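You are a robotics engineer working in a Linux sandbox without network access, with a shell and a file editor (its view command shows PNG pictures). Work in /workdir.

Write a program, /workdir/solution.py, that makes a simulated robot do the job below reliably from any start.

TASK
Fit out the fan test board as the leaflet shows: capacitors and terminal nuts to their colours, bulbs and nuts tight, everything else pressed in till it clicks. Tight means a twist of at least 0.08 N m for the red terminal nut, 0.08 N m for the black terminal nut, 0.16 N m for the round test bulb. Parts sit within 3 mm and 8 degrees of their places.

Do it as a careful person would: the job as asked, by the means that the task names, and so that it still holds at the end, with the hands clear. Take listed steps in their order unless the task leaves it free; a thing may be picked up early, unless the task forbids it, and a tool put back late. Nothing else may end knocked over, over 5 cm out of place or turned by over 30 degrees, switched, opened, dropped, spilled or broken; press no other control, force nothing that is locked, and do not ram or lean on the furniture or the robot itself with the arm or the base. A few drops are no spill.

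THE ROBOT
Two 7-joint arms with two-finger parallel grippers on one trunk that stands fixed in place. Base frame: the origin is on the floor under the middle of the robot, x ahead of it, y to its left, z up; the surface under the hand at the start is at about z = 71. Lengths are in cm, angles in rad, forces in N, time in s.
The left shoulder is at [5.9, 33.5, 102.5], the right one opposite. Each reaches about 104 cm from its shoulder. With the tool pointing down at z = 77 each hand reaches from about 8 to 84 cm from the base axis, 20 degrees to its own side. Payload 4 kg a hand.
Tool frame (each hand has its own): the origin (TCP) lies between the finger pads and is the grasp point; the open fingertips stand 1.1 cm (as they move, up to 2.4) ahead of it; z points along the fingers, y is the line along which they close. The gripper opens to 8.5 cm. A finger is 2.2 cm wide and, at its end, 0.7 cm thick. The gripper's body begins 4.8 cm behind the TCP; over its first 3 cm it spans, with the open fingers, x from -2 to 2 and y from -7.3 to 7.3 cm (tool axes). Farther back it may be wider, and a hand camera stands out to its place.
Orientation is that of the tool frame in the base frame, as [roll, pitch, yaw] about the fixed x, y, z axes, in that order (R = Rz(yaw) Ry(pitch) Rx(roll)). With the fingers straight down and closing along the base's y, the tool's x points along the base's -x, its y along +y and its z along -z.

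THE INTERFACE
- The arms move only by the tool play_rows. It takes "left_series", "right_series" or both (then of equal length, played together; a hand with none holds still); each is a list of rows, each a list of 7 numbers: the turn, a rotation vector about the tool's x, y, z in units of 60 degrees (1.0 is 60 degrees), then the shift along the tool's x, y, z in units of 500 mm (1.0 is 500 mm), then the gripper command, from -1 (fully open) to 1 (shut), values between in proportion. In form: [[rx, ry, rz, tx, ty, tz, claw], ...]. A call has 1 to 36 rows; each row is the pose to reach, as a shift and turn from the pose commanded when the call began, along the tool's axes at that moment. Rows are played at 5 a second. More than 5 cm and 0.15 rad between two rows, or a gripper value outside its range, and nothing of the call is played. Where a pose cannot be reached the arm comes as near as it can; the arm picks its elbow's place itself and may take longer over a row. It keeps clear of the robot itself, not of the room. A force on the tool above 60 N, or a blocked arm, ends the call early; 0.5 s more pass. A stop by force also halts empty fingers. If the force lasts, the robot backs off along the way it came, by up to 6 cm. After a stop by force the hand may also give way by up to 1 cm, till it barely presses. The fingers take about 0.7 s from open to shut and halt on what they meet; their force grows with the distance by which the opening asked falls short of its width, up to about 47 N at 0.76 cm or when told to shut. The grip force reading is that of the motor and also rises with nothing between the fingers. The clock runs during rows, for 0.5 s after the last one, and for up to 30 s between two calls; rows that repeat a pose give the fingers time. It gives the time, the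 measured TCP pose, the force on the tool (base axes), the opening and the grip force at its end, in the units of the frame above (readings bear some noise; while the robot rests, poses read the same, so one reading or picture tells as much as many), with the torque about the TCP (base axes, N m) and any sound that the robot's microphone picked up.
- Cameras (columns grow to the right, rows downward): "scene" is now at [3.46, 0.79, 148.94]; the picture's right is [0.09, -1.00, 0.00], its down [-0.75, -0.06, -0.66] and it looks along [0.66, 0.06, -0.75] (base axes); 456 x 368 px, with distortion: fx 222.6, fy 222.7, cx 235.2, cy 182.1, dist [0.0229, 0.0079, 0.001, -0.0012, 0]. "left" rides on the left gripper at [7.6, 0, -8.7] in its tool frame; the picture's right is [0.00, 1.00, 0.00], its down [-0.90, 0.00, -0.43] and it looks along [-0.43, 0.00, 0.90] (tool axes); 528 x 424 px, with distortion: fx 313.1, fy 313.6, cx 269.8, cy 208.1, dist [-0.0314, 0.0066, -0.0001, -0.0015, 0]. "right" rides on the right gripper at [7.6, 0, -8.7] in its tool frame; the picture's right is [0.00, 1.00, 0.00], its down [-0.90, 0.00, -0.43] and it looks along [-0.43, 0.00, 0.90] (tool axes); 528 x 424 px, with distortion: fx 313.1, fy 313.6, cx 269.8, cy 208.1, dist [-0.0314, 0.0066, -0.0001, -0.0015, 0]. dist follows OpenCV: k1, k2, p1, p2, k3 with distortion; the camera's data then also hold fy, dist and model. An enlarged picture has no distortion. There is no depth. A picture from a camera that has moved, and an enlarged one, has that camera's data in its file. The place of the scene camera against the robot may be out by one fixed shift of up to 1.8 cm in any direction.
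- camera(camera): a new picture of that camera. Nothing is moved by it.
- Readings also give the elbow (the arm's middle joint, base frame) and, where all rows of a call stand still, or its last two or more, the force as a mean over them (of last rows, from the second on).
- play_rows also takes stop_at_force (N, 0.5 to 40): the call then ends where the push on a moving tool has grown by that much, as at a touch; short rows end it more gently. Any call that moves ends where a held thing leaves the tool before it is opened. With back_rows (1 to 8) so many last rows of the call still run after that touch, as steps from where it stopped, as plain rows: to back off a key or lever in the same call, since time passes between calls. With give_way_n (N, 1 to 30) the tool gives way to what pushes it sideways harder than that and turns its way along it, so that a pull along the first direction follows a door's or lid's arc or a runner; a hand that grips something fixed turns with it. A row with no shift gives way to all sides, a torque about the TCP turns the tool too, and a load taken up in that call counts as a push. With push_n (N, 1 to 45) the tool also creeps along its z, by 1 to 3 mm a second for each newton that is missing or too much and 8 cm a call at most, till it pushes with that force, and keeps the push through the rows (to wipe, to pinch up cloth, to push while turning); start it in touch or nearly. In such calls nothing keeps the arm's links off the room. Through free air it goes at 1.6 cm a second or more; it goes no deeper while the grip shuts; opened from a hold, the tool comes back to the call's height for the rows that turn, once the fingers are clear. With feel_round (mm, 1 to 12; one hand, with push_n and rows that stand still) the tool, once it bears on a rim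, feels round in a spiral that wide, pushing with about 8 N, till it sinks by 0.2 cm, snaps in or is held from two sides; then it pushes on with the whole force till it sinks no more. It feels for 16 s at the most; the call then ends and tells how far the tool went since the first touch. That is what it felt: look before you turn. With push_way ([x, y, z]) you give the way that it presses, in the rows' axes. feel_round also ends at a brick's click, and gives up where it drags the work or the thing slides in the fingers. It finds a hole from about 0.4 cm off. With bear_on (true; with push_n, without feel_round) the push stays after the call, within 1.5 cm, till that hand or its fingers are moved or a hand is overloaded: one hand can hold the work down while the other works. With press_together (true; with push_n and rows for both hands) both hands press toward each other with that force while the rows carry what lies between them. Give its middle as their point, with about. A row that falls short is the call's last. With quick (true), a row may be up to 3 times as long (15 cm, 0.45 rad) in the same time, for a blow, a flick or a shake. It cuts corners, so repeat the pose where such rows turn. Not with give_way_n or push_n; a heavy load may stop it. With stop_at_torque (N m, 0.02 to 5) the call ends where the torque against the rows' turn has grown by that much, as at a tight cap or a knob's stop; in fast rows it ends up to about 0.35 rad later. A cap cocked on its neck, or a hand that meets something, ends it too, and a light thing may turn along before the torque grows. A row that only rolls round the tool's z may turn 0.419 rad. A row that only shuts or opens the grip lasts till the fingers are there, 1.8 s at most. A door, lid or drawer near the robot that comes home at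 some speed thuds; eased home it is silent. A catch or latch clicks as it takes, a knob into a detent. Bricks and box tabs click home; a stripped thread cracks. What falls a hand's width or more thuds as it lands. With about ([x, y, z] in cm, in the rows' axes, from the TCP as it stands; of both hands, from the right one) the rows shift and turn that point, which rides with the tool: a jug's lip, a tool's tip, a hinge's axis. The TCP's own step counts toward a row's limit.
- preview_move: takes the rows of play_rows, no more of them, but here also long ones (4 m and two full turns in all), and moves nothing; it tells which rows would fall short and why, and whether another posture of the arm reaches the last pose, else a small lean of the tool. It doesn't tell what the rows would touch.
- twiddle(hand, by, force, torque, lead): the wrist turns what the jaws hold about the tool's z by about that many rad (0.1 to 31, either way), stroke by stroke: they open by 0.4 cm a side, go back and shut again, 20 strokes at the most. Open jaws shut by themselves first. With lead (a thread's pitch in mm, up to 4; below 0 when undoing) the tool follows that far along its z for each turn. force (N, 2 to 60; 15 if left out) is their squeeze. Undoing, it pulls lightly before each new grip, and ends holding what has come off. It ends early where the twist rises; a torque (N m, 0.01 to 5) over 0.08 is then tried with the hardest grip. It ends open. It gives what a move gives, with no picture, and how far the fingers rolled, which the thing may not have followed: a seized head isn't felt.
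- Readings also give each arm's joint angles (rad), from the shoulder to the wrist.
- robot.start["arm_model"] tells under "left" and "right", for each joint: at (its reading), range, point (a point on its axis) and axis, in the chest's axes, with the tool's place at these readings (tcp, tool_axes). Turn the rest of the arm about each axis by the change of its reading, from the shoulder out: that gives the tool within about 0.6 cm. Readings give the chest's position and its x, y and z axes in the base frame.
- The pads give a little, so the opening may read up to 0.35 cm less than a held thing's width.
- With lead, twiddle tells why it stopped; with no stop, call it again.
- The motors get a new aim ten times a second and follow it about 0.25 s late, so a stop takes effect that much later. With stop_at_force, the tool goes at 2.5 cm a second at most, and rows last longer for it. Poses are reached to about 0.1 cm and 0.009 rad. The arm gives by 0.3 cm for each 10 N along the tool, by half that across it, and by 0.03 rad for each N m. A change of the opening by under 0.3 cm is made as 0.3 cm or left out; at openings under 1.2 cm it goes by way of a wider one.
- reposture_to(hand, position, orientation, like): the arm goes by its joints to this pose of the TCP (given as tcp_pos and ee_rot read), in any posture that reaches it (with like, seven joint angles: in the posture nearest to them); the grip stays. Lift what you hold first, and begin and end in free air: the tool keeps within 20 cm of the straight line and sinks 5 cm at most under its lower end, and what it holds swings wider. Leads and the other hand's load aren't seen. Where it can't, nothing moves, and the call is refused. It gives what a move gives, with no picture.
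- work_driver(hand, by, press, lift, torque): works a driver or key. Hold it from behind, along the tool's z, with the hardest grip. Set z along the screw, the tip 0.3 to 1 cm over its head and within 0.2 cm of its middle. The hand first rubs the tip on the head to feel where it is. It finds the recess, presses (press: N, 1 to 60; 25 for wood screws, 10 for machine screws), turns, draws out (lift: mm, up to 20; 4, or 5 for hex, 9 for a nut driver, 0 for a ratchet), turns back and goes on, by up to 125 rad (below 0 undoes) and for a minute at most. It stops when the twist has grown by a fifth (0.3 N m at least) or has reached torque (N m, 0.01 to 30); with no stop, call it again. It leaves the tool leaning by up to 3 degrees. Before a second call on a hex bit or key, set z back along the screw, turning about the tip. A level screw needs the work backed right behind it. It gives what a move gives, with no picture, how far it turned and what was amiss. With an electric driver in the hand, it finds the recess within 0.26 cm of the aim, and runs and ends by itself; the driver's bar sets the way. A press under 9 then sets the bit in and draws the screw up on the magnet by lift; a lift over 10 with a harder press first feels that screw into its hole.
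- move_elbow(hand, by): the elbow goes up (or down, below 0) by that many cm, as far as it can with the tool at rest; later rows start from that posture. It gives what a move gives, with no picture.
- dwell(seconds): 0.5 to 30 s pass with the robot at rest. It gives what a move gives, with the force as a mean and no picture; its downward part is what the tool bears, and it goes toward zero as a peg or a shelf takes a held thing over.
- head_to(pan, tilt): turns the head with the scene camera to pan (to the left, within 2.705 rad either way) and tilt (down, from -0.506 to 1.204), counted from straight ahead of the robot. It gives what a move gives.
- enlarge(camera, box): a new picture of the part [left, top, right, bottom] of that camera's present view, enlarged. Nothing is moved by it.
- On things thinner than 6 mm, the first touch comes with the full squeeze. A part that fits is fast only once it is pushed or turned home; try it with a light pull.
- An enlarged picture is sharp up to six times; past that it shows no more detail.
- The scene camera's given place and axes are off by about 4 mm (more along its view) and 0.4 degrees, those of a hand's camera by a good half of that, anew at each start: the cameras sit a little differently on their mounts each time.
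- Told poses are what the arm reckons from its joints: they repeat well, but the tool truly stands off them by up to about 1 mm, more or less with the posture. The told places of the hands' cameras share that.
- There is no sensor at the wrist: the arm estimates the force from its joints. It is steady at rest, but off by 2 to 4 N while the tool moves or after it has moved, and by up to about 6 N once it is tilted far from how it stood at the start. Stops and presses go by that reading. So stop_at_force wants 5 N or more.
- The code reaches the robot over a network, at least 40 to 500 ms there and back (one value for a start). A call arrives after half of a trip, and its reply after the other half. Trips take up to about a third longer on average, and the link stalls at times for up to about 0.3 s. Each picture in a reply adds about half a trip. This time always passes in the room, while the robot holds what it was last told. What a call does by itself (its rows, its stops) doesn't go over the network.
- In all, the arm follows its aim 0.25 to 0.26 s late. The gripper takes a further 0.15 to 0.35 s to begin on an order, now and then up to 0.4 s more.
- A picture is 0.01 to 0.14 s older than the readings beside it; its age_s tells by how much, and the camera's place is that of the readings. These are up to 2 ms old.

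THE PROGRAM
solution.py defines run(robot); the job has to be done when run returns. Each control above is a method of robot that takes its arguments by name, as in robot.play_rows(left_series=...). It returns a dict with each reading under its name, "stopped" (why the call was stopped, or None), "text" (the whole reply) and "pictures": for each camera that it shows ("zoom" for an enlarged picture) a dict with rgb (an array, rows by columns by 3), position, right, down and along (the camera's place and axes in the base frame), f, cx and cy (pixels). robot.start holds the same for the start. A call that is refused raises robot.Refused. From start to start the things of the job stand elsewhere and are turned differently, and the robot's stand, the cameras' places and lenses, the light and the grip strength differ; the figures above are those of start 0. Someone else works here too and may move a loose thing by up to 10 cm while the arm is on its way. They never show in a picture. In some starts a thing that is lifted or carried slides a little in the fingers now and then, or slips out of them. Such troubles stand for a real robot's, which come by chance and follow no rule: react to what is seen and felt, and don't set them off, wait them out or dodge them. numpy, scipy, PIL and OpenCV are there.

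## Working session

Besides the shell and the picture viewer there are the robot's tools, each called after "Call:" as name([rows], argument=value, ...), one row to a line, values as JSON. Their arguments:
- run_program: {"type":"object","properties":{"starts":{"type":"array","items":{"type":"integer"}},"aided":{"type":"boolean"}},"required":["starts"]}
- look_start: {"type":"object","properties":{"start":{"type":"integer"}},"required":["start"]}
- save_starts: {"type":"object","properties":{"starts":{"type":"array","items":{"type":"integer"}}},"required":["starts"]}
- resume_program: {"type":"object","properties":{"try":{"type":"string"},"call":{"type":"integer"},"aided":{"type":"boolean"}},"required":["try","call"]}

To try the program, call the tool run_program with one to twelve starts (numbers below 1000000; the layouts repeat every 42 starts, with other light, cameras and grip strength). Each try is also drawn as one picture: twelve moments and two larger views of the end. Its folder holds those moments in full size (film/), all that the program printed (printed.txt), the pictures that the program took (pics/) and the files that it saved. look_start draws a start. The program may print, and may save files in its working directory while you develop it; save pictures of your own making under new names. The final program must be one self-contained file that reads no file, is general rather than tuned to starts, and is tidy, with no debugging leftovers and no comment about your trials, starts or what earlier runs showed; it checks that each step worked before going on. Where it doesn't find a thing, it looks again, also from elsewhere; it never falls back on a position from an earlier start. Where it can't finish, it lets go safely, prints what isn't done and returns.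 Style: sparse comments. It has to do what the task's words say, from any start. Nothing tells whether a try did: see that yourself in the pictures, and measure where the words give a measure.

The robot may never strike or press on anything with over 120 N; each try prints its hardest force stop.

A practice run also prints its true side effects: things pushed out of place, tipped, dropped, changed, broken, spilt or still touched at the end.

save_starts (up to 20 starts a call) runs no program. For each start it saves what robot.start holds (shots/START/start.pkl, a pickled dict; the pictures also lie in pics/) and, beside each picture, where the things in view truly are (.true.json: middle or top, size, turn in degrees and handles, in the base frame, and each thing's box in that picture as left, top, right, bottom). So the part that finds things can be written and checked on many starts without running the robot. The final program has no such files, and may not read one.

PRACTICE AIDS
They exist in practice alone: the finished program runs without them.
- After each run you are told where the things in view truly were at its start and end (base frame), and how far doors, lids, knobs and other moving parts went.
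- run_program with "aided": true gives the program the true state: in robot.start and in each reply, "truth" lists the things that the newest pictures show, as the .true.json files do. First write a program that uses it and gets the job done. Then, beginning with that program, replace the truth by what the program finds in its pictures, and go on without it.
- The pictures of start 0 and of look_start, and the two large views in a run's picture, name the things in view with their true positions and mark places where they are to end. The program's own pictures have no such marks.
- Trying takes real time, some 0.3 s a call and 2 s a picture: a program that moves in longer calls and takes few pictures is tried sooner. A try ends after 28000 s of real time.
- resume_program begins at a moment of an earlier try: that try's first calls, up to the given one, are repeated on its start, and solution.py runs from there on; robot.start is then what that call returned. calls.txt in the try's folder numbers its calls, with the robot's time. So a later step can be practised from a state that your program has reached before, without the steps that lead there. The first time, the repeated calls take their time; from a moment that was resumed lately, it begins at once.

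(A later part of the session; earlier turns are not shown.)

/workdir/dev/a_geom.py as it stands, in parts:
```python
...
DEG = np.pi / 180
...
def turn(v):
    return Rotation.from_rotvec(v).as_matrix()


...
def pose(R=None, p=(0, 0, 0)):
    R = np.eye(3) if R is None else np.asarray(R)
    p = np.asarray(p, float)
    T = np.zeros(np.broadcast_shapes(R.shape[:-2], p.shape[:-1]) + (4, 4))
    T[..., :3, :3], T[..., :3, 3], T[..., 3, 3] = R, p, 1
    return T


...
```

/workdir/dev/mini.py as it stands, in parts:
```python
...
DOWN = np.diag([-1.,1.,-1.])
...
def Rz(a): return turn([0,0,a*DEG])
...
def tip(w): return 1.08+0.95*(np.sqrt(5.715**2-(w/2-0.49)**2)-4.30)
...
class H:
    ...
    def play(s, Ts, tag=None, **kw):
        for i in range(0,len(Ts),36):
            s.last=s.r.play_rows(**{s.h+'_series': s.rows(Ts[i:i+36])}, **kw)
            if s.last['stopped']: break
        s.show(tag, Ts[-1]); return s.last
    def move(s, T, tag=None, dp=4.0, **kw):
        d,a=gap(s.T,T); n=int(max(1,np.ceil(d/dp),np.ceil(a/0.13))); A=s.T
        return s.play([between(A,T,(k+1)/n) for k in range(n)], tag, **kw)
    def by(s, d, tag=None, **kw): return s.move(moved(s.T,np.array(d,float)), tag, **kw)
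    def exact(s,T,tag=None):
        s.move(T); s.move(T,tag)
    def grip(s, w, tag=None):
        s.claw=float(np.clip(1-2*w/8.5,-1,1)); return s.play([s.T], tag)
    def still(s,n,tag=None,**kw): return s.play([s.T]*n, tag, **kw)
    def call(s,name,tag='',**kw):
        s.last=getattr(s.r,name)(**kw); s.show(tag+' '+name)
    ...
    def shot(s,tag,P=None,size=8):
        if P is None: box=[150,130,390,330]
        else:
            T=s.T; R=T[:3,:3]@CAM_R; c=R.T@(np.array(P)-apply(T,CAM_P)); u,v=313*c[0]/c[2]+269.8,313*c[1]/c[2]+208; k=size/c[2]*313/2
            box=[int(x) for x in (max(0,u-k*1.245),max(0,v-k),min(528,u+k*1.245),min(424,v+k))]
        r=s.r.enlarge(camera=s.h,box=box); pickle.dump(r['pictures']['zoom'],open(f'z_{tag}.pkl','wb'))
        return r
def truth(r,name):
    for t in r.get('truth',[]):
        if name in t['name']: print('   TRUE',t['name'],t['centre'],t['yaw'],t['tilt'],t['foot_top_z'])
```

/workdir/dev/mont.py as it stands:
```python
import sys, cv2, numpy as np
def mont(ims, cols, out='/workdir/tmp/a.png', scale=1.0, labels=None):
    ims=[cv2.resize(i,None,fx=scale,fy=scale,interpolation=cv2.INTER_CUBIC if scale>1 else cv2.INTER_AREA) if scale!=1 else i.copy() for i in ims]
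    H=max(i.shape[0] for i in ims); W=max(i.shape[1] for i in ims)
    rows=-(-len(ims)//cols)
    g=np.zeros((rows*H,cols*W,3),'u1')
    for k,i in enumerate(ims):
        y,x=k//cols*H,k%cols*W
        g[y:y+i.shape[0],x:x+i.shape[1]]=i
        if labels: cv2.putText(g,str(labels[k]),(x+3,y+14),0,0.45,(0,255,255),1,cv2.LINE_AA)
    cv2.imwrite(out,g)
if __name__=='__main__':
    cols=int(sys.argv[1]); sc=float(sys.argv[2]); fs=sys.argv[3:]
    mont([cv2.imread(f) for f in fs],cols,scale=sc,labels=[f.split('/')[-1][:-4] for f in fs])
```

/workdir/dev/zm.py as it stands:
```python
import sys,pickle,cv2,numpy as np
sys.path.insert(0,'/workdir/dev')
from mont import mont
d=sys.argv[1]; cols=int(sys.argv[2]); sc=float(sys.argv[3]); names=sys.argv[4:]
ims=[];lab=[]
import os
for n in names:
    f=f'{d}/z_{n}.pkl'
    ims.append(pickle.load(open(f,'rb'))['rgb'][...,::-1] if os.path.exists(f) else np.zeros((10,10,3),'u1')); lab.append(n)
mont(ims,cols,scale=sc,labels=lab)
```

View /workdir/start0/pics/000_scene.png

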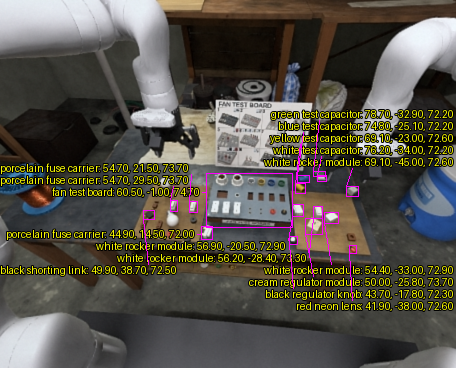

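```bash
cd /workdir; cat tmp/mb.py; cat tmp/mp.py; ls runs/006_start0 runs/007_start0 runs/008_start0; ls shots/0 shots/0/pics; cat solution.py | tail -60
```

```text
import sys; sys.path.insert(0,'/workdir/dev')
from measure import *
def board(y0,pitch,sl,sw,rl,rw,ry,ly,lr,lr2,row,fy,fp,fl,fw,fh,fs,fsl,fsw,kp,kr,kr2,tr,th,sr,sh,cr,ci,ch,by1,by2,br,bh,bi,fr,flh,row2):
    s=Shape(0.25)
    s.block((22,32,1.5),(0,0,-0.75),'plate',edges=False)
    s.window((22,32),np.zeros(3),'plate',0.6)
    for k in range(4):
        y=y0-k*pitch
        s.window((sl,sw),np.array([0,y,0]),'any')
        s.lathe([(cr,0),(cr,ch)],'white',(row,y)); s.disc(ci,ch,'any',(row,y))
        if k<2:
            for x in (-row2-kp,-row2+kp): s.disc(kr,0.01,'any',(x,y)); s.disc(kr2,0.01,'any',(x,y))
        else:
            s.lathe([(tr,0),(tr,th)],'red',(-row2,y)); s.lathe([(sr,th),(sr,sh-0.06),(sr-0.06,sh)],'brass',(-row2,y))
    s.window((rl,rw),np.array([0,ry,0]),'any')
    s.disc(lr,0.01,'any',(0,ly)); s.disc(lr2,0.01,'any',(0,ly))
    for k in range(3):
        y=fy+k*fp
        s.block((fl,fw,fh),(-row2,y,fh/2),'white',edges=False); s.window((fl,fw),np.array([-row2,y,fh]),'white',0.4)
        for x in (-row2-fs,-row2+fs): s.window((fsl,fsw),np.array([x,y,fh]),'any')
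    for y in (by1,by2):
        s.lathe([(fr,0),(fr,flh)],'white',(row,y)); s.lathe([(br,flh),(br,bh)],'white',(row,y)); s.disc(bi,bh,'any',(row,y))
    return s.finish()
par=dict(y0=-0.4,pitch=4.3,sl=4.02,sw=2.22,rl=4.02,rw=4.42,ry=11.2,ly=5.0,lr=0.55,lr2=0.85,row=7.2,row2=7.2,fy=4.7,fp=4.2,fl=5.2,fw=2.5,fh=1.2,fs=1.4,fsl=0.9,fsw=0.2,kp=0.95,kr=0.22,kr2=0.42,tr=1.1,th=0.3,sr=0.3,sh=1.5,cr=1.5,ci=1.25,ch=1.5,by1=5.4,by2=12.3,br=1.9,bh=3.0,bi=1.4,fr=2.7,flh=0.5)
vs=L('006_start0',*[f'B{k}_{i}{j}' for k in range(4) for i in range(2) for j in range(3)])
inst=[[shift(60.5,-1,75.5),vs]]
cal=np.zeros(6)
par=measure(board,par,inst,list(par),ranges=(0.5,0.4,0.4,0.3,0.25,0.2,0.15,0.1,0.08,0.06,0.06),calib=cal); print(cal.round(4))
par=measure(board,par,inst,list(par),ranges=(0.08,0.06,0.06,0.06,0.05),ownshift=True)
for v in vs: print((v.R0.T@(v.p-v.p0)).round(2), end=' ')
sh=board(**par)
mont([draw(v,[(sh,inst[0][0])]) for v in [vs[i] for i in (6,7,8,9,10,11,15,16,17)]],3)
import sys; sys.path.insert(0,'/workdir/dev')
from measure import *
d='005_start0'
def V(n,ks=(0,1,2)):
    vs=L(d,*[f'{n}_{k}' for k in ks])
    return vs
def calR(vs):
    for v in vs: v.p=v.p+v.R@np.array([-0.0183,0.0013,-0.0697]); v.R=v.R@turn([0.0005,0.0028,0.0004])
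    return vs
E=lambda *a: Rotation.from_euler('xyz',a,degrees=True).as_matrix()
def at(sh,R,c): return pose(R,np.array(c)-R@sh.middle)
ims=[]
def go(build,par,specs,free=None):
    sh=build(**par); inst=[]
    for Rs,c,vs in specs:
        best=None
        for R in Rs:
            T=at(sh,R,c); I=[[T,vs]]
            import io,contextlib
            with contextlib.redirect_stdout(io.StringIO()): measure(build,par,I,[],ranges=(0.6,0.5,0.4,0.3,0.2,0.15))
            T=I[0][0]; s=0;n=0
            for v in vs:
                idx,P,M,role=visible(sh,T,v); off,w=search(v,apply(T,P[idx]),M[idx]@T[:3,:3].T,0.15); s+=(w*np.exp(-(off/0.06)**2)).sum(); n+=len(w)
            if best is None or s/n>best[0]: best=(s/n,T)
        inst.append([best[1],vs])
    par=measure(build,par,inst,free or list(par),ranges=(0.3,0.3,0.25,0.2,0.15,0.12,0.1,0.08,0.06,0.06,0.05),ownshift=True)
    sh=build(**par)
    for T,vs in inst: ims.extend(draw(v,[(sh,T)]) for v in vs)
def lying(step=30,rolls=(90,)): return [E(r,0,y) for y in range(0,360,step) for r in rolls]
def rocker(l,w,h,rad,tl,tw,tz,ta,tx):
    s=Shape(0.15).block((l,w,h),(0,0,h/2),'white',rad)
    for k in (-1,1): s.block((tl,tw,0.6),(k*tx,0,tz),'white',0.0,turn([0,-k*ta,0]))
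    return s.finish()
which=sys.argv[1]
if which=='r':
    go(rocker,dict(l=4,w=2.2,h=2.6,rad=0.06,tl=1.6,tw=1.6,tz=2.65,ta=0.16,tx=0.75),[([E(0,0,0)],[56.3,-28.5,73.35],calR(V('rockB'))),([E(90,0,11),E(90,0,191)],[57,-20.6,72.9],calR(V('rockA',(1,2))))])
    def reg(l,w,h,rad,sr,sh,c): return Shape(0.15).block((l,w,h),(0,0,h/2),'cream',rad).lathe([(sr,h),(sr,sh-c),(sr-c,sh)],'steel').finish()
    go(reg,dict(l=4,w=4.4,h=2.6,rad=0.06,sr=0.3,sh=3.8,c=0.07),[([E(0,0,60)],[50.1,-25.9,73.7],calR(V('reg')))])
    def knob(r0,r1,h1,r2,h,rd): return Shape(0.15).lathe([(r0,0),(r1,h1),(r2,h)],'black').disc(rd,h,'steel').finish()
    go(knob,dict(r0=1.3,r1=1.2,h1=1.6,r2=1.0,h=1.8,rd=0.75),[([E(-26,0,y) for y in (-20,0,20)],[43.8,-17.9,72.3],calR(V('knob')))])
    def lens(sr,sh,c,r,h1,r2,h2,r3,h): return Shape(0.12).lathe([(sr-c,0),(sr,c),(sr,sh)],'black').lathe([(r,sh),(r,h1),(r2,h2),(r3,h)],'red').finish()
    go(lens,dict(sr=0.55,sh=1.0,c=0.1,r=0.85,h1=2.1,r2=0.6,h2=2.45,r3=0.1,h=2.6),[(lying(),[42,-38.1,72.65],calR(V('lens')))],['sr','sh','c','r','h1','r2','h'])
    def cap(r,h,c,rd): return Shape(0.15).lathe([(r,0),(r,h-c),(r-c,h)],'yellow').disc(rd,h,'black').finish()
    go(cap,dict(r=1.2,h=4.6,c=0.12,rd=0.95),[(lying(20,(77,)),[69.2,-23.1,72.6],calR(V('capY',(1,2))))])
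else:
    def fuse(l,w,h,rad,hl,hw,hh,hr,bx,bl,bw):
        s=Shape(0.12).block((l,w,h),(0,0,h/2),'white',rad).block((hl,hw,hh-h+0.6),(0,0,(hh+h-0.6)/2),'white',hr)
        for k in (-1,1): s.block((bw,0.12,bl+0.2),(k*bx,0,0.1-bl/2),'brass')
        return s.finish()

    def tri(vs,uvs):
        A=0;b=0
        for v,uv in zip(vs,uvs):
            d=unit(v.R@[(uv[0]/0.62-v.cx)/v.f,(uv[1]/0.62-v.cy)/v.f,1]); M=np.eye(3)-np.outer(d,d); A=A+M; b=b+M@v.p
        p=np.linalg.solve(A,b); print('tri',p.round(2)); return p
    def link(l,w,h,rad,px,pr,pl):
        s=Shape(0.12).block((l,w,h),(0,0,h/2),'black',rad)
        for k in (-1,1): s.lathe([(pr*0.4,-pl),(pr,-pl+0.2),(pr,0.1)],'brass',(k*px,0))
        return s.finish()
    vb=V('linkB',(0,1)); c=tri(vb,[(448-327,388-264),(778-654,385-264)])
    go(link,dict(l=3.2,w=1.4,h=2.2,rad=0.25,px=0.95,pr=0.2,pl=1.3),[([E(90,0,63),E(90,0,243)],[49.9,38.7,72.5],V('linkA',(0,1))),(lying(10),c,vb)])
    def nut(r,h,ri): return Shape(0.12).lathe([(r,0),(r,h)],'red').disc(ri,h,'any').finish()
    a=V('nutR',(0,1)); b=V('nutK',(0,1))
    go(nut,dict(r=1.1,h=1.4,ri=0.35),[([E(0,0,0)],tri(a,[(1107-981,397-264),(1437-1308,425-264)])-[0,0,0.7],a),([E(0,0,0)],tri(b,[(116,680-528),(449-327,699-528)])-[0,0,0.7],b)])
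    def bulb(R,zc,rb,hb,rn,zn,r0,z0,r1):
        return Shape(0.15).lathe([(r0,0),(rb,z0),(rb,hb)],'steel').lathe([(r1,hb),(rn,zn)],'white').ball(R,zc,'white').finish()
    a=V('bulb',(0,1)); c=tri(a,[(779-654,642-528),(1104-981,643-528)]); e=tri(a,[(858-654,762-528),(1175-981,715-528)])
    z=unit(c-e); print(np.linalg.norm(c-e))
    go(bulb,dict(R=2.25,zc=5.6,rb=1.3,hb=2.3,rn=1.65,zn=4.0,r0=0.6,z0=0.5,r1=1.3),[([swing(EZ,z)],c-z*1.65,a),([E(0,0,0)],[62.6,33.9,75.8],V('bulbB',(1,0)))])
mont(ims,4,scale=0.75)
runs/006_start0:
calls.txt
film
film.png
pics
printed.txt
solution.py
z_B0.pkl
z_B0_00.pkl
z_B0_01.pkl
z_B0_02.pkl
z_B0_10.pkl
z_B0_11.pkl
z_B0_12.pkl
z_B1.pkl
z_B1_00.pkl
z_B1_01.pkl
z_B1_02.pkl
z_B1_10.pkl
z_B1_11.pkl
z_B1_12.pkl
z_B2.pkl
z_B2_00.pkl
z_B2_01.pkl
z_B2_02.pkl
z_B2_10.pkl
z_B2_11.pkl
z_B2_12.pkl
z_B3.pkl
z_B3_00.pkl
z_B3_01.pkl
z_B3_02.pkl
z_B3_10.pkl
z_B3_11.pkl
z_B3_12.pkl
z_F0.pkl
z_F2.pkl
z_F4.pkl
z_F6.pkl
z_F8.5.pkl
z_G0.pkl
z_G2.pkl
z_G4.pkl
z_G6.pkl
z_G8.5.pkl
z_S0.pkl
z_S2.pkl
z_S4.pkl
z_S6.pkl
z_S8.5.pkl

runs/007_start0:
calls.txt
film
film.png
pics
printed.txt
solution.py
z_a0.pkl
z_a1.pkl
z_a2.pkl
z_a3.pkl
z_a4.pkl
z_b0.pkl
z_b1.pkl
z_b2.pkl
z_b4.pkl

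runs/008_start0:
calls.txt
film
film.png
pics
printed.txt
solution.py
z_f0.pkl
z_f1.pkl
z_f3.pkl
z_f5.pkl
z_k0.pkl
z_k1.pkl
z_k2.pkl
z_k3.pkl
z_k4.pkl
z_k5.pkl
z_n0.pkl
z_n1.pkl
z_n2.pkl
z_n3.pkl
z_n4.pkl
z_n5.pkl
shots/0:
pics
start.pkl

shots/0/pics:
000_left.json
000_left.png
000_left.true.json
000_right.json
000_right.png
000_right.true.json
000_scene.json
000_scene.png
000_scene.true.json
    def still(s,n,tag=None,**kw): return s.play([s.T]*n, tag, **kw)
    def call(s,name,tag='',**kw):
        s.last=getattr(s.r,name)(**kw); s.show(tag+' '+name)
    def show(s, tag, T=None):
        r,h=s.last,s.h
        extra={k:v for k,v in r.items() if not k.startswith(STD+('left_','right_','left joints allow','right joints allow'))}
        if tag is None and not extra and not r['stopped']: return
        e=(s.T[:3,3]-T[:3,3]).round(2) if T is not None else ''
        print(f"{tag} t{r['time']} p{r[h+'_tcp_pos']} e{e} F{r[h+'_contact_force']} M{r[h+'_moment']} w{r[h+'_gripper_width']} g{r[h+'_grasp_force']}", r['stopped'] or '', extra or '')
    def shot(s,tag,P=None,size=8):
        if P is None: box=[150,130,390,330]
        else:
            T=s.T; R=T[:3,:3]@CAM_R; c=R.T@(np.array(P)-apply(T,CAM_P)); u,v=313*c[0]/c[2]+269.8,313*c[1]/c[2]+208; k=size/c[2]*313/2
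            box=[int(x) for x in (max(0,u-k*1.245),max(0,v-k),min(528,u+k*1.245),min(424,v+k))]
        r=s.r.enlarge(camera=s.h,box=box); pickle.dump(r['pictures']['zoom'],open(f'z_{tag}.pkl','wb'))
        return r
def truth(r,name):
    for t in r.get('truth',[]):
        if name in t['name']: print('   TRUE',t['name'],t['centre'],t['yaw'],t['tilt'],t['foot_top_z'])
def run(robot):
    L,R=H(robot,'left'),H(robot,'right')
    B=np.array([60.5,-1.0,75.5])
    # knob (tilted 26 deg)
    Rk=Rotation.from_euler('xyz',[-24.6,7.7,16.3],degrees=True).as_matrix(); zk=Rk[:,2]
    ck=np.array([43.75,-17.85,72.35])
    Rg=frame(-zk,EX)
    R.grip(4.0); R.move(pose(Rg,ck+zk*12)); R.exact(pose(Rg,ck+zk*6),'above')
    R.move(pose(Rg,ck+zk*(-0.5+tip(2.5))),'down',dp=1,stop_at_force=8)
    R.grip(0,'shut'); R.by([0,0,10],'lift'); truth(R.shot('k0'),'knob')
    Rd=frame(-EZ,EX); S=B+[0.05,11.05,0]
    R.move(pose(Rd,[*S[:2],85])); R.exact(pose(Rd,[*S[:2],78.2+0.4+0.4+tip(2.5)]),'hover'); truth(R.shot('k1'),'knob')
    R.by([0,0,-2],'touch',dp=0.2,stop_at_force=6); truth(R.shot('k2'),'knob')
    R.still(10,'feel',push_n=25,feel_round=4); truth(R.shot('k3'),'knob')
    R.still(8,'push40',push_n=40); truth(R.shot('k4'),'knob')
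    R.still(3,'still')
    R.by([0,0,1],'up1'); R.by([0,0,0.5],'up.5')
    R.grip(3.6,'open'); R.by([0,0,5],'up'); truth(R.shot('k5',S),'knob')
    R.move(pose(DOWN,[45,-25,100]))
    # fuse
    L.last=R.last
    L.grip(3.4); L.move(pose(DOWN,[54.7,21.5,85])); L.exact(pose(DOWN,[54.7,21.5,80]),'above')
    L.move(pose(DOWN,[54.7,21.5,73.1+0.3+tip(2)]),'down',dp=1,stop_at_force=8)
    L.grip(0,'shut'); L.by([0,0,8],'lift'); truth(L.shot('f0'),'fuse')
    S=B+[-7.2,4.6,1.4]
    L.move(pose(DOWN,[*S[:2],83])); L.exact(pose(DOWN,[*S[:2],S[2]+1.1+0.4+0.3+tip(2)]),'hover'); truth(L.shot('f1'),'fuse')
    L.by([0,0,-2],'touch',dp=0.2,stop_at_force=6)
    L.still(10,'feel',push_n=40,feel_round=4); truth(L.shot('f3'),'fuse')
    L.grip(3.0,'open'); L.by([0,0,5],'up'); truth(L.shot('f5',S),'fuse')
    # nut
    Rn=Rz(90)@DOWN@Rz(180)
    Rn=Rz(-70)@DOWN if False else DOWN
    L.grip(3.8); L.move(pose(Rn,[42.5,27.5,85])); L.exact(pose(Rn,[42.5,27.5,79]),'above')
    L.move(pose(Rn,[42.5,27.5,71.8+0.4+tip(2.4)]),'down',dp=1,stop_at_force=8)
    L.grip(0,'shut'); L.by([0,0,10],'lift'); truth(L.shot('n0'),'nut')
    S=B+[-7.2,-9,0]
    L.move(pose(Rn,[*S[:2],84])); L.exact(pose(Rn,[*S[:2],S[2]+1.9+0.4+0.4+tip(2.4)]),'hover'); truth(L.shot('n1'),'red term')
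    L.by([0,0,-2],'touch',dp=0.2,stop_at_force=6); truth(L.shot('n2'),'red term')
    L.call('twiddle',hand='left',by=1.5,lead=1.0,torque=0.12); print(L.last['text'][-400:]); truth(L.shot('n3'),'red term')
    L.call('twiddle',hand='left',by=31,lead=1.0,torque=0.12); truth(L.shot('n4'),'red term')
    L.call('twiddle',hand='left',by=31,lead=1.0,torque=0.12); truth(L.shot('n5'),'red term')
```

```bash
cd /workdir; python3 dev/zm.py runs/006_start0 2 1.3 B0 B1 B2 B3; cp tmp/a.png tmp/b.png; python3 dev/zm.py runs/005_start0 3 1 left_0 left_1 left_2 right_0 right_1 right_2; python3 -c "
import pickle
s=pickle.load(open('shots/0/start.pkl','rb'))
for k,v in s.items():
    if k not in('pictures','text'): print(k,v)
print(s['pictures']['left'].keys())
"; cat shots/0/pics/000_scene.true.json | head -60
```

```text
stopped None
time 0.0
left_tcp_pos [50.19, 20.72, 105.95]
left_ee_rot [3.142, 0.0, 3.141]
left_contact_force [0.0, 0.0, 0.0]
left_moment [0.0, 0.0, 0.0]
left_gripper_width 8.51
left_grasp_force 0.1
left_joint angles [-0.197, 0.457, -0.75, 1.351, 0.307, 1.452, 2.604]
left_elbow [23.69, 37.29, 140.41]
right_tcp_pos [47.58, -26.43, 103.0]
right_ee_rot [3.141, 0.002, 3.138]
right_contact_force [-0.3, 0.1, 0.5]
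right_moment [0.01, -0.02, 0.0]
right_gripper_width 8.51
right_grasp_force 0.1
right_joint angles [-0.637, 0.653, -1.391, 1.545, 0.644, 1.484, 2.365]
right_elbow [25.5, -48.8, 136.31]
chest position [-0.01, -0.01, 102.49]
chest axes [[1.0, -0.0002, 0.0], [0.0002, 1.0, 0.0], [0.0, 0.0, 1.0]]
head pan, tilt [0.087, 0.848]
arm_model {'left': {'at': [-0.19792, 0.4564, -0.75067, 1.35054, 0.30753, 1.45176, 2.60421], 'range': [[-3.05433, 3.05433], [-2.19911, 2.19911], [-3.05433, 3.05433], [0.03491, 2.53073], [-3.05433, 3.05433], [-2.04204, 2.04204], [-3.05433, 3.05433]], 'point': [[6.0, 33.0, -12.84], [5.89, 33.53, 0.0], [14.86, 35.98, 18.88], [23.66, 37.26, 37.96], [41.16, 26.15, 35.69], [50.19, 20.75, 34.43], [50.18, 20.73, 17.69]], 'axis': [[0.0, 0.0, -1.0], [-0.1966, 0.9805, 0.0], [0.4322, 0.0867, 0.8976], [0.4566, 0.8373, -0.3007], [0.8533, -0.5078, -0.1183], [0.5114, 0.8593, -0.0001], [0.0004, -0.0003, -1.0]], 'slides': [False, False, False, False, False, False, False], 'tcp': [50.19, 20.73, 3.48], 'tool_axes': [[-1.0, -0.0006, -0.0004], [-0.0006, 1.0, -0.0003], [0.0004, -0.0003, -1.0]]}, 'right': {'at': [-0.63722, 0.65206, -1.39103, 1.54392, 0.64385, 1.48283, 2.36475], 'range': [[-3.05433, 3.05433], [-2.19911, 2.19911], [-3.05433, 3.05433], [0.03491, 2.53073], [-3.05433, 3.05433], [-2.04204, 2.04204], [-3.05433, 3.05433]], 'point': [[6.0, -33.0, -12.84], [5.68, -33.43, 0.0], [15.56, -41.54, 16.72], [25.49, -48.75, 33.82], [40.01, -33.85, 32.39], [47.54, -26.46, 31.47], [47.55, -26.45, 14.72]], 'axis': [[0.0, 0.0, 1.0], [0.5949, 0.8038, 0.0], [-0.4878, 0.3611, -0.7948], [-0.5221, 0.609, 0.5971], [-0.7125, -0.6963, 0.0871], [-0.699, 0.7151, -0.001], [-0.0013, 0.0002, 1.0]], 'slides': [False, False, False, False, False, False, False], 'tcp': [47.57, -26.45, 0.51], 'tool_axes':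 [[-1.0, 0.0028, -0.0013], [0.0028, 1.0, -0.0002], [0.0013, -0.0002, -1.0]]}}
dict_keys(['position', 'right', 'down', 'along', 'f', 'cx', 'cy', 'fy', 'dist', 'model', 'age_s', 'rgb'])
{"time_s": 0.0, "things": [{"name": "fan test board", "centre": [60.5, -1.0, 74.7], "size": [32.0, 22.0, 7.5], "yaw": -90.0, "tilt": 0, "foot_top_z": [71.0, 78.5], "box": [206, 173, 292, 227]}, {"name": "white rocker module", "centre": [56.9, -20.5, 72.9], "size": [2.2, 4.0, 3.1], "yaw": 101.0, "tilt": 90, "foot_top_z": [71.8, 74.0], "box": [292, 204, 303, 216]}, {"name": "white rocker module", "centre": [56.2, -28.4, 73.3], "size": [2.2, 4.0, 3.1], "yaw": -90.0, "tilt": 0, "foot_top_z": [71.8, 74.9], "box": [313, 206, 322, 218]}, {"name": "white rocker module", "centre": [54.4, -33.0, 72.9], "size": [2.2, 4.0, 3.1], "yaw": 37.0, "tilt": 90, "foot_top_z": [71.8, 74.0], "box": [324, 212, 338, 223]}, {"name": "white rocker module", "centre": [69.1, -45.0, 72.6], "size": [2.2, 4.0, 3.1], "yaw": -49.0, "tilt": 90, "foot_top_z": [71.0, 74.1], "box": [346, 186, 358, 196]}, {"name": "cream regulator module", "centre": [50.0, -25.8, 73.7], "size": [4.4, 4.0, 3.8], "yaw": -30.0, "tilt": 0, "foot_top_z": [71.8, 75.6], "box": [305, 218, 322, 234]}, {"name": "black regulator knob", "centre": [43.7, -17.8, 72.3], "size": [2.6, 2.6, 1.8], "yaw": -19.0, "tilt": 26, "foot_top_z": [70.8, 73.9], "box": [289, 236, 297, 244]}, {"name": "red neon lens", "centre": [41.9, -38.0, 72.6], "size": [1.7, 1.7, 2.6], "yaw": -53.0, "tilt": 90, "foot_top_z": [71.6, 73.6], "box": [349, 245, 356, 253]}, {"name": "white test capacitor", "centre": [76.2, -34.0, 72.2], "size": [2.4, 2.4, 4.6], "yaw": -2.0, "tilt": 90, "foot_top_z": [70.5, 73.8], "box": [317, 175, 326, 181]}, {"name": "yellow test capacitor", "centre": [69.1, -23.0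, 72.6], "size": [2.4, 2.4, 4.6], "yaw": -26.0, "tilt": 77, "foot_top_z": [70.7, 74.6], "box": [295, 183, 305, 193]}, {"name": "blue test capacitor", "centre": [74.8, -25.1, 72.2], "size": [2.4, 2.4, 4.6], "yaw": -158.0, "tilt": 90, "foot_top_z": [70.5, 73.9], "box": [297, 175, 309, 182]}, {"name": "green test capacitor", "centre": [78.7, -32.9, 72.2], "size": [2.4, 2.4, 4.6], "yaw": 176.0, "tilt": 90, "foot_top_z": [70.9, 73.5], "box": [313, 171, 325, 176]}, {"name": "porcelain fuse carrier", "centre": [44.9, 14.5, 72.0], "size": [2.0, 4.6, 3.5], "yaw": -101.0, "tilt": 90, "foot_top_z": [71.0, 73.0], "box": [201, 226, 212, 239]}, {"name": "porcelain fuse carrier", "centre": [54.7, 29.5, 73.7], "size": [2.0, 4.6, 3.5], "yaw": -90.0, "tilt": 0, "foot_top_z": [72.0, 75.5], "box": [170, 200, 177, 211]}, {"name": "porcelain fuse carrier", "centre": [54.7, 21.5, 73.7], "size": [2.0, 4.6, 3.5], "yaw": -90.0, "tilt": 0, "foot_top_z": [72.0, 75.5], "box": [189, 201, 197, 212]}, {"name": "black shorting link", "centre": [49.9, 38.7, 72.5], "size": [1.4, 3.2, 3.5], "yaw": 153.0, "tilt": 90, "foot_top_z": [71.8, 73.2], "box": [143, 210, 154, 219]}]}
```

View /workdir/tmp/b.png

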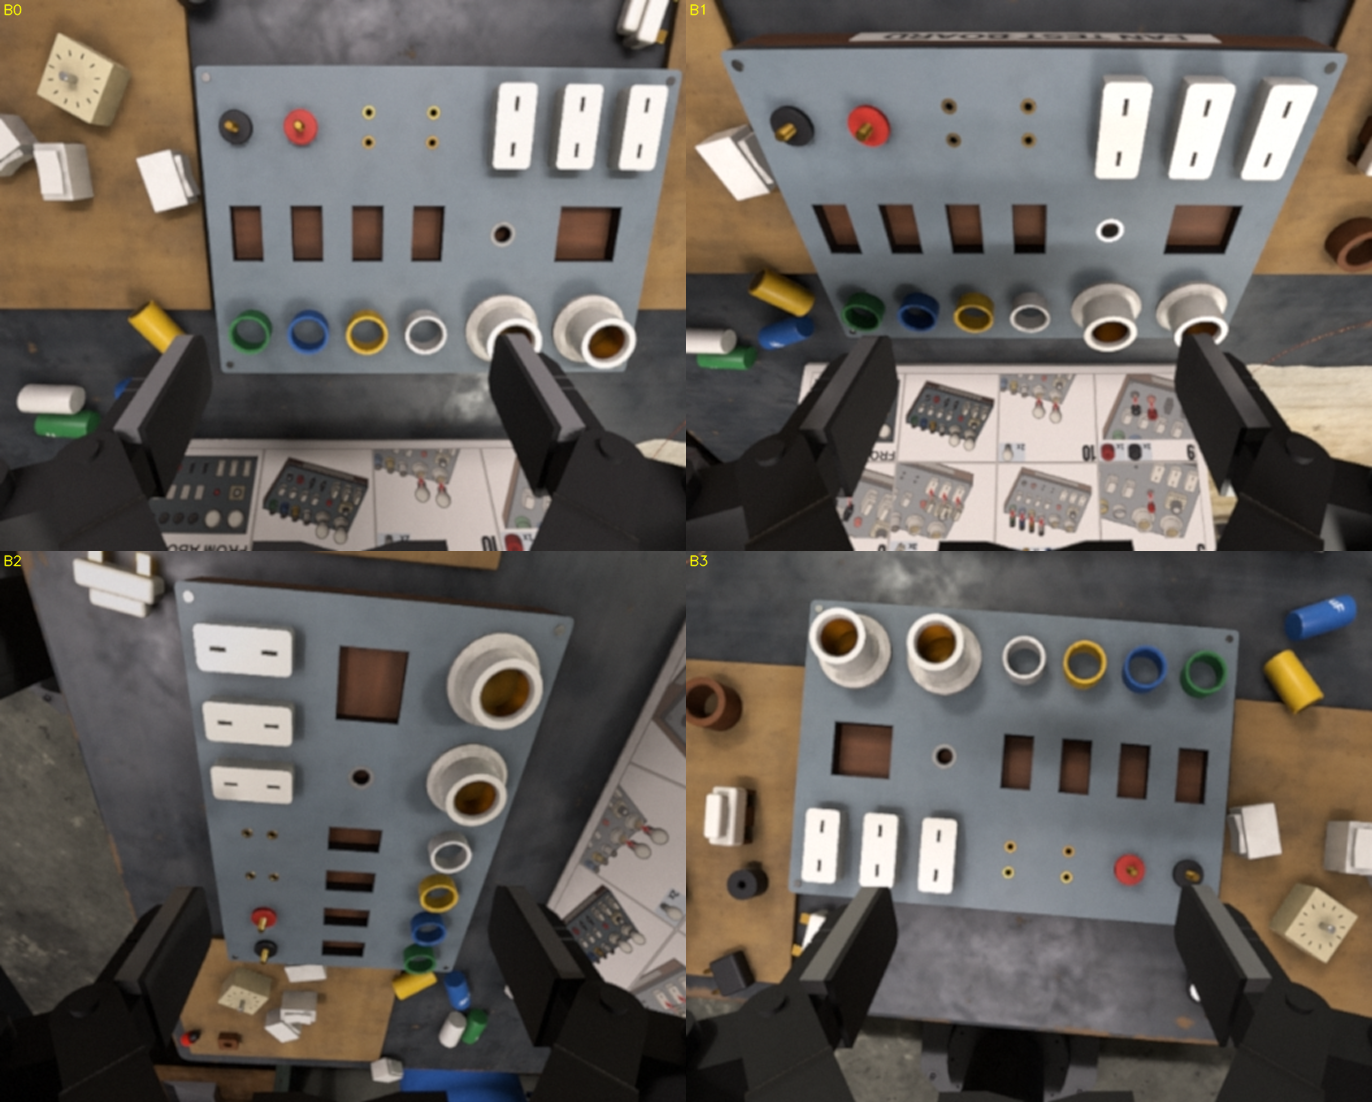

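View /workdir/tmp/a.png

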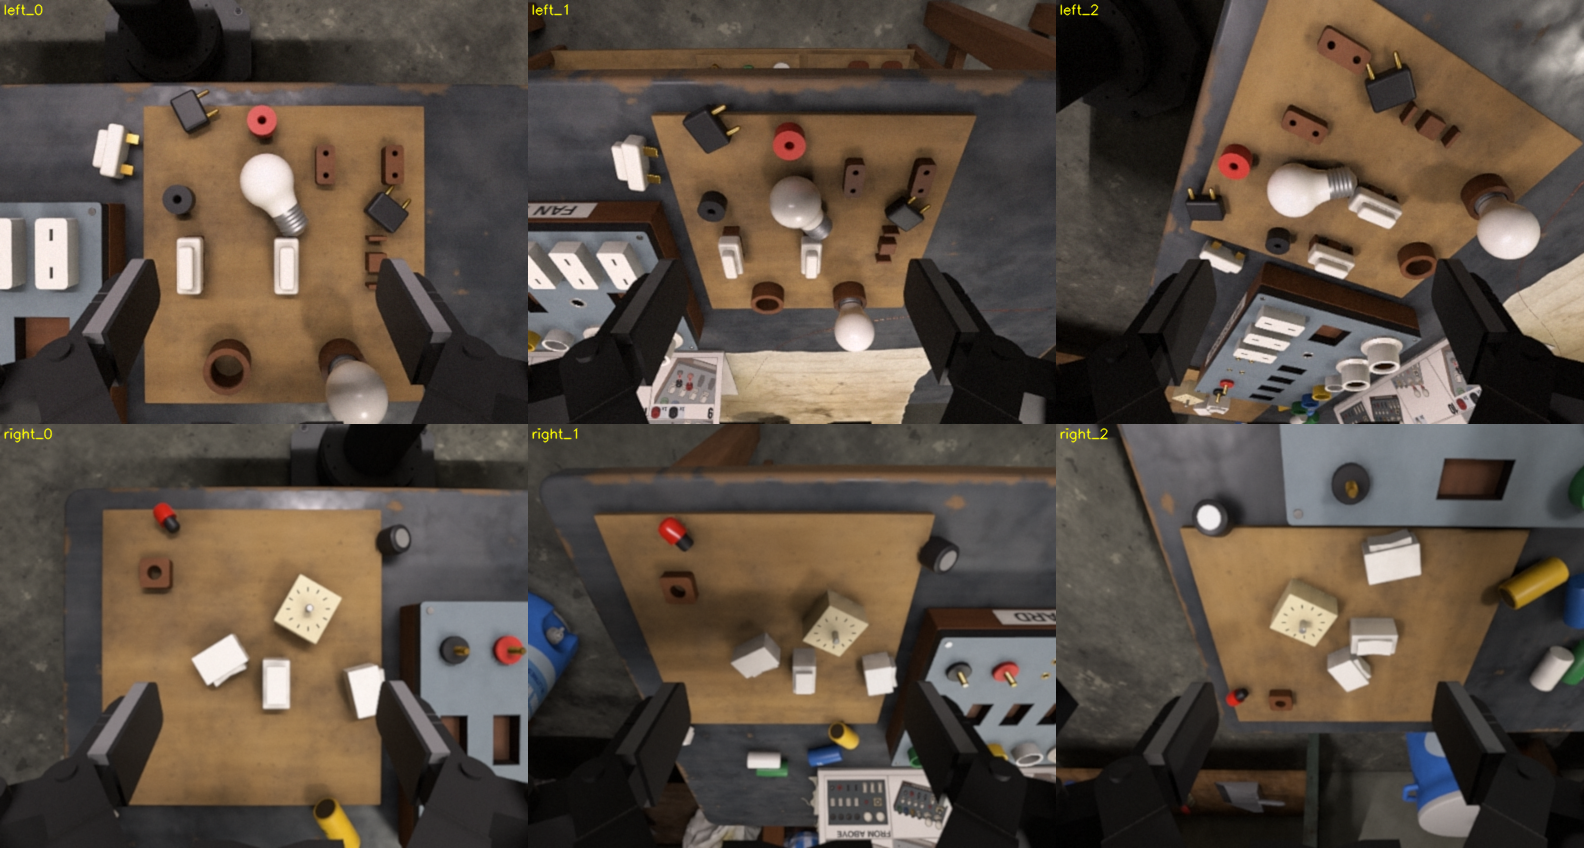

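```bash
cd /workdir; cat > tmp/exp.py <<'EOF'
def roll(h,a,step,tag,**kw):
    n=int(np.ceil(abs(a)/step)); A=h.T
    return h.play([A@pose(turn([0,0,a*(k+1)/n])) for k in range(n)],tag,**kw)
def run(robot):
    L,R=H(robot,'left'),H(robot,'right')
    B=np.array([60.5,-1.0,75.5])
    robot.head_to(pan=1.0,tilt=0.85)
    R.move(pose(DOWN,[40,-42,103]))
    L.last=R.last
    L.grip(3.8); L.move(pose(DOWN,[42.5,27.5,90])); roll(L,-3.14,0.4,'wind'); print(L.last['left_joint angles'])
    Rn=Rz(180)@DOWN
    L.exact(pose(Rn,[42.5,27.5,79]),'above'); truth(L.shot('n00'),'nut')
    L.move(pose(Rn,[42.5,27.5,71.8+0.4+tip(2.4)]),'down',dp=1,stop_at_force=8)
    L.grip(0,'shut'); L.by([0,0,12],'lift'); truth(L.shot('n0'),'nut')
    S=B+[-7.2,-9,0]
    L.move(pose(Rn,[*S[:2],86])); roll(L,-1.5,0.4,'wind'); Rn=Rz(180+1.5/DEG)@DOWN; print(L.last['left_joint angles'])
    L.exact(pose(Rn,[*S[:2],S[2]+1.9+0.4+0.4+tip(2.4)]),'hover'); truth(L.shot('n1'),'nut')
    L.by([0,0,-2],'touch',dp=0.2,stop_at_force=6); truth(L.shot('n2'),'nut')
    for k in range(4):
        roll(L,1.1,0.2,f'roll{k}',push_n=8); truth(L.shot(f'n3{k}'),'nut')
    print(L.last['left_joint angles'])
    L.by([0,0,0.6],'pull',dp=0.2,stop_at_force=12); truth(L.shot('n4'),'nut')
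    L.still(4,'settle',push_n=3); truth(L.shot('n5'),'nut')
    roll(L,-0.01,0.2,'x')
    L.call('twiddle',hand='left',by=6,lead=1.0,torque=0.12); print(L.last['text'][-300:]); truth(L.shot('n6'),'nut')
    L.call('twiddle',hand='left',by=31,lead=1.0,torque=0.12); truth(L.shot('n7'),'nut')
    L.call('twiddle',hand='left',by=31,lead=1.0,torque=0.12); truth(L.shot('n8'),'nut')
EOF
cat dev/a_geom.py dev/mini.py tmp/exp.py > solution.py
```

```text
(no output)
```

Call:
run_program(starts=[0], aided=true)

```text
start 0: the program ran to its end; ended at 194 s after 38 calls; force stops 0; side effects: none; picture: runs/009_start0/film.png
truly, at the start (base frame, cm): fan test board middle [60.5, -1.0, 74.7], turned -90.0 degrees; white rocker module middle [56.9, -20.5, 72.9], turned 101.0 degrees; white rocker module middle [56.2, -28.4, 73.3], turned -90.0 degrees; white rocker module middle [54.4, -33.0, 72.9], turned 37.0 degrees; white rocker module middle [69.1, -45.0, 72.6], turned -49.0 degrees; cream regulator module middle [50.0, -25.8, 73.7], turned -30.0 degrees; black regulator knob middle [43.7, -17.8, 72.3], turned -19.0 degrees; red neon lens middle [41.9, -38.0, 72.6], turned -53.0 degrees; white test capacitor middle [76.2, -34.0, 72.2], turned -2.0 degrees; yellow test capacitor middle [69.1, -23.0, 72.6], turned -26.0 degrees; blue test capacitor middle [74.8, -25.1, 72.2], turned -158.0 degrees; green test capacitor middle [78.7, -32.9, 72.2], turned 176.0 degrees; porcelain fuse carrier middle [44.9, 14.5, 72.0], turned -101.0 degrees; porcelain fuse carrier middle [54.7, 29.5, 73.7], turned -90.0 degrees; porcelain fuse carrier middle [54.7, 21.5, 73.7], turned -90.0 degrees; black shorting link middle [49.9, 38.7, 72.5], turned 153.0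 degrees
truly, at the end (base frame, cm): fan test board middle [60.5, -1.0, 74.7], turned -90.0 degrees; white rocker module middle [56.9, -20.5, 72.9], turned 101.0 degrees; white rocker module middle [56.2, -28.4, 73.3], turned -90.0 degrees; white rocker module middle [54.4, -33.0, 72.9], turned 37.0 degrees; white rocker module middle [69.1, -45.0, 72.6], turned -49.0 degrees; cream regulator module middle [50.0, -25.8, 73.7], turned -30.0 degrees; black regulator knob middle [43.7, -17.8, 72.3], turned -19.0 degrees; red neon lens middle [41.9, -38.0, 72.6], turned -53.0 degrees; white test capacitor middle [76.2, -34.0, 72.2], turned -2.0 degrees; yellow test capacitor middle [69.1, -23.0, 72.6], turned -26.0 degrees; blue test capacitor middle [74.8, -25.1, 72.2], turned -158.0 degrees; green test capacitor middle [78.7, -32.9, 72.2], turned 176.0 degrees; porcelain fuse carrier middle [44.9, 14.5, 72.0], turned -101.0 degrees; porcelain fuse carrier middle [54.7, 29.5, 73.7], turned -90.0 degrees; porcelain fuse carrier middle [54.7, 21.5, 73.7], turned -90.0 degrees; black shorting link middle [49.9, 38.7, 72.5], turned 150.0 degrees
.011, -0.916, 1.337, 0.874]
above t11.4 p[42.55, 27.46, 78.98] e[ 0.05 -0.04 -0.02] F[-0.8, 1.0, 1.3] M[-0.16, -0.19, -0.01] w3.8 g0.1  
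down t14.0 p[42.44, 27.51, 74.58] e[-0.06  0.01 -0.  ] F[-0.7, 1.4, 3.3] M[-0.18, -0.17, 0.11] w3.8 g0.1  
shut t15.2 p[42.46, 27.51, 74.6] e[0.02 0.   0.02] F[-0.7, 1.0, 3.5] M[-0.16, -0.16, 0.06] w2.45 g46.7  
lift t16.4 p[42.4, 27.47, 86.68] e[-0.06 -0.04  0.08] F[0.7, 1.9, 1.1] M[-0.14, 0.16, -0.06] w2.45 g47.1  
wind t22.8 p[53.22, -10.08, 85.88] e[-0.04 -0.09 -0.02] F[-0.8, 0.8, 1.6] M[-0.07, -0.05, -0.03] w2.45 g46.4  
[1.182, 1.288, 1.527, 0.981, -1.304, 1.691, -1.684]
hover t24.8 p[53.32, -10.0, 80.55] e[ 0.02  0.   -0.03] F[-0.6, 1.5, 1.4] M[-0.22, -0.15, 0.09] w2.45 g46.4  
touch t26.6 p[53.29, -9.99, 80.32] e[-0.03  0.01  1.77] F[0.1, 1.1, 1.6] M[-0.14, -0.04, 0.13] w2.45 g46.7 stopped in row 5 (left hand): the force on the tool changed by as much as was asked; the commanded pose now lies on the row's line, as far along as the tool got 
roll0 t29.0 p[53.38, -10.06, 80.34] e[ 0.09 -0.07  0.02] F[1.9, -0.1, 8.4] M[-0.09, 0.24, 0.02] w2.45 g46.7  
roll1 t31.4 p[53.16, -10.15, 79.64] e[-0.22 -0.09 -0.7 ] F[-1.6, -2.6, 0.2] M[0.03, -0.05, 0.02] w2.45 g47.4  
roll2 t33.8 p[53.23, -10.14, 79.6] e[ 0.07  0.01 -0.04] F[-2.8, -0.1, 7.6] M[-0.01, 0.14, -0.02] w2.45 g47.0  
roll3 t36.2 p[53.31, -10.19, 79.6] e[ 0.08 -0.05  0.  ] F[-1.4, -0.9, 8.0] M[-0.01, -0.06, -0.06] w2.45 g46.9  
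[1.019, 1.091, 0.71, 1.031, -0.665, 1.223, 2.52]
pull t37.6 p[53.31, -10.19, 79.6] e[ 0.   0.  -0.6] F[0.7, -2.4, 0.2] M[-0.18, -0.15, -0.05] w2.45 g46.3  
settle t39.1 p[53.31, -10.19, 79.6] e[0. 0. 0.] F[0.1, -1.8, 2.9] M[-0.12, -0.12, -0.05] w2.45 g46.9  
x t40.1 p[53.31, -10.19, 79.6] e[0. 0. 0.] F[-0.4, -1.6, 4.0] M[-0.1, -0.16, -0.05] w2.45 g47.1  
 twiddle t72.5 p[53.22, -10.18, 79.5] e F[-0.9, 1.1, 1.6] M[-0.06, -0.18, 0.09] w3.73 g0.0  {'fingers rolled': 6.004, 'strokes': 3}
1
right_grasp_force: 0.0
right_joint angles: [-1.262, 0.637, -1.644, 1.745, 0.641, 1.473, 2.667]
right_elbow: [12.28, -56.69, 136.69]
chest position: [-0.01, -0.01, 102.49]
chest axes: [[1.0, 0.0, 0.0], [0.0, 1.0, 0.0], [0.0, 0.0, 1.0]]
head pan, tilt: [1.002, 0.848]
fingers rolled: 6.004
strokes: 3
 twiddle t133.9 p[53.2, -10.13, 79.31] e F[-1.8, 1.7, 4.3] M[-0.17, -0.21, 0.15] w3.73 g0.1  {'fingers rolled': 13.788, 'strokes': 5}
 twiddle t193.8 p[53.19, -10.12, 79.21] e F[0.6, 1.1, 1.9] M[-0.02, 0.18, -0.14] w3.73 g0.1  {'fingers rolled': 12.566, 'strokes': 5}
```

```bash
cd /workdir; python3 dev/zm.py runs/009_start0 4 0.7 n00 n0 n1 n2 n30 n31 n32 n33 n4 n6 n7 n8; head -c 1500 runs/009_start0/printed.txt; cat runs/009_start0/calls.txt | tail -12
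```

```text
wind t9.2 p[42.55, 27.45, 90.03] e[ 0.07 -0.01  0.07] F[0.9, 0.2, 1.0] M[-0.04, 0.1, -0.06] w3.8 g0.0  
[1.086, 0.883, 1.628, 2.011, -0.916, 1.337, 0.874]
above t11.4 p[42.55, 27.46, 78.98] e[ 0.05 -0.04 -0.02] F[-0.8, 1.0, 1.3] M[-0.16, -0.19, -0.01] w3.8 g0.1  
down t14.0 p[42.44, 27.51, 74.58] e[-0.06  0.01 -0.  ] F[-0.7, 1.4, 3.3] M[-0.18, -0.17, 0.11] w3.8 g0.1  
shut t15.2 p[42.46, 27.51, 74.6] e[0.02 0.   0.02] F[-0.7, 1.0, 3.5] M[-0.16, -0.16, 0.06] w2.45 g46.7  
lift t16.4 p[42.4, 27.47, 86.68] e[-0.06 -0.04  0.08] F[0.7, 1.9, 1.1] M[-0.14, 0.16, -0.06] w2.45 g47.1  
wind t22.8 p[53.22, -10.08, 85.88] e[-0.04 -0.09 -0.02] F[-0.8, 0.8, 1.6] M[-0.07, -0.05, -0.03] w2.45 g46.4  
[1.182, 1.288, 1.527, 0.981, -1.304, 1.691, -1.684]
hover t24.8 p[53.32, -10.0, 80.55] e[ 0.02  0.   -0.03] F[-0.6, 1.5, 1.4] M[-0.22, -0.15, 0.09] w2.45 g46.4  
touch t26.6 p[53.29, -9.99, 80.32] e[-0.03  0.01  1.77] F[0.1, 1.1, 1.6] M[-0.14, -0.04, 0.13] w2.45 g46.7 stopped in row 5 (left hand): the force on the tool changed by as much as was asked; the commanded pose now lies on the row's line, as far along as the tool got 
roll0 t29.0 p[53.38, -10.06, 80.34] e[ 0.09 -0.07  0.02] F[1.9, -0.1, 8.4] M[-0.09, 0.24, 0.02] w2.45 g46.7  
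roll1 t31.4 p[53.16, -10.15, 79.64] e[-0.22 -0.09 -0.7 ] F[-1.6, -2.6, 0.2] M[0.03, -0.05, 0.02] w2.45 g47.4  
roll2 t33.8 p[53.23, -10.14, 79.6] e[ 0.07  0.01 -0.04] F[-2.8, -0.1, 7.6] M[-0.01, 0.14, -0.02] w2.45 g47.0  
roll3 t36.2 p[53.31, -10.19, 79.6] e[ 0.08 27 36.3 s enlarge
28 37.6 s play_rows
29 37.7 s enlarge
30 39.1 s play_rows
31 39.2 s enlarge
32 40.1 s play_rows
33 72.5 s twiddle
34 72.6 s enlarge
35 133.9 s twiddle
36 134.0 s enlarge
37 193.8 s twiddle
38 193.9 s enlarge
```

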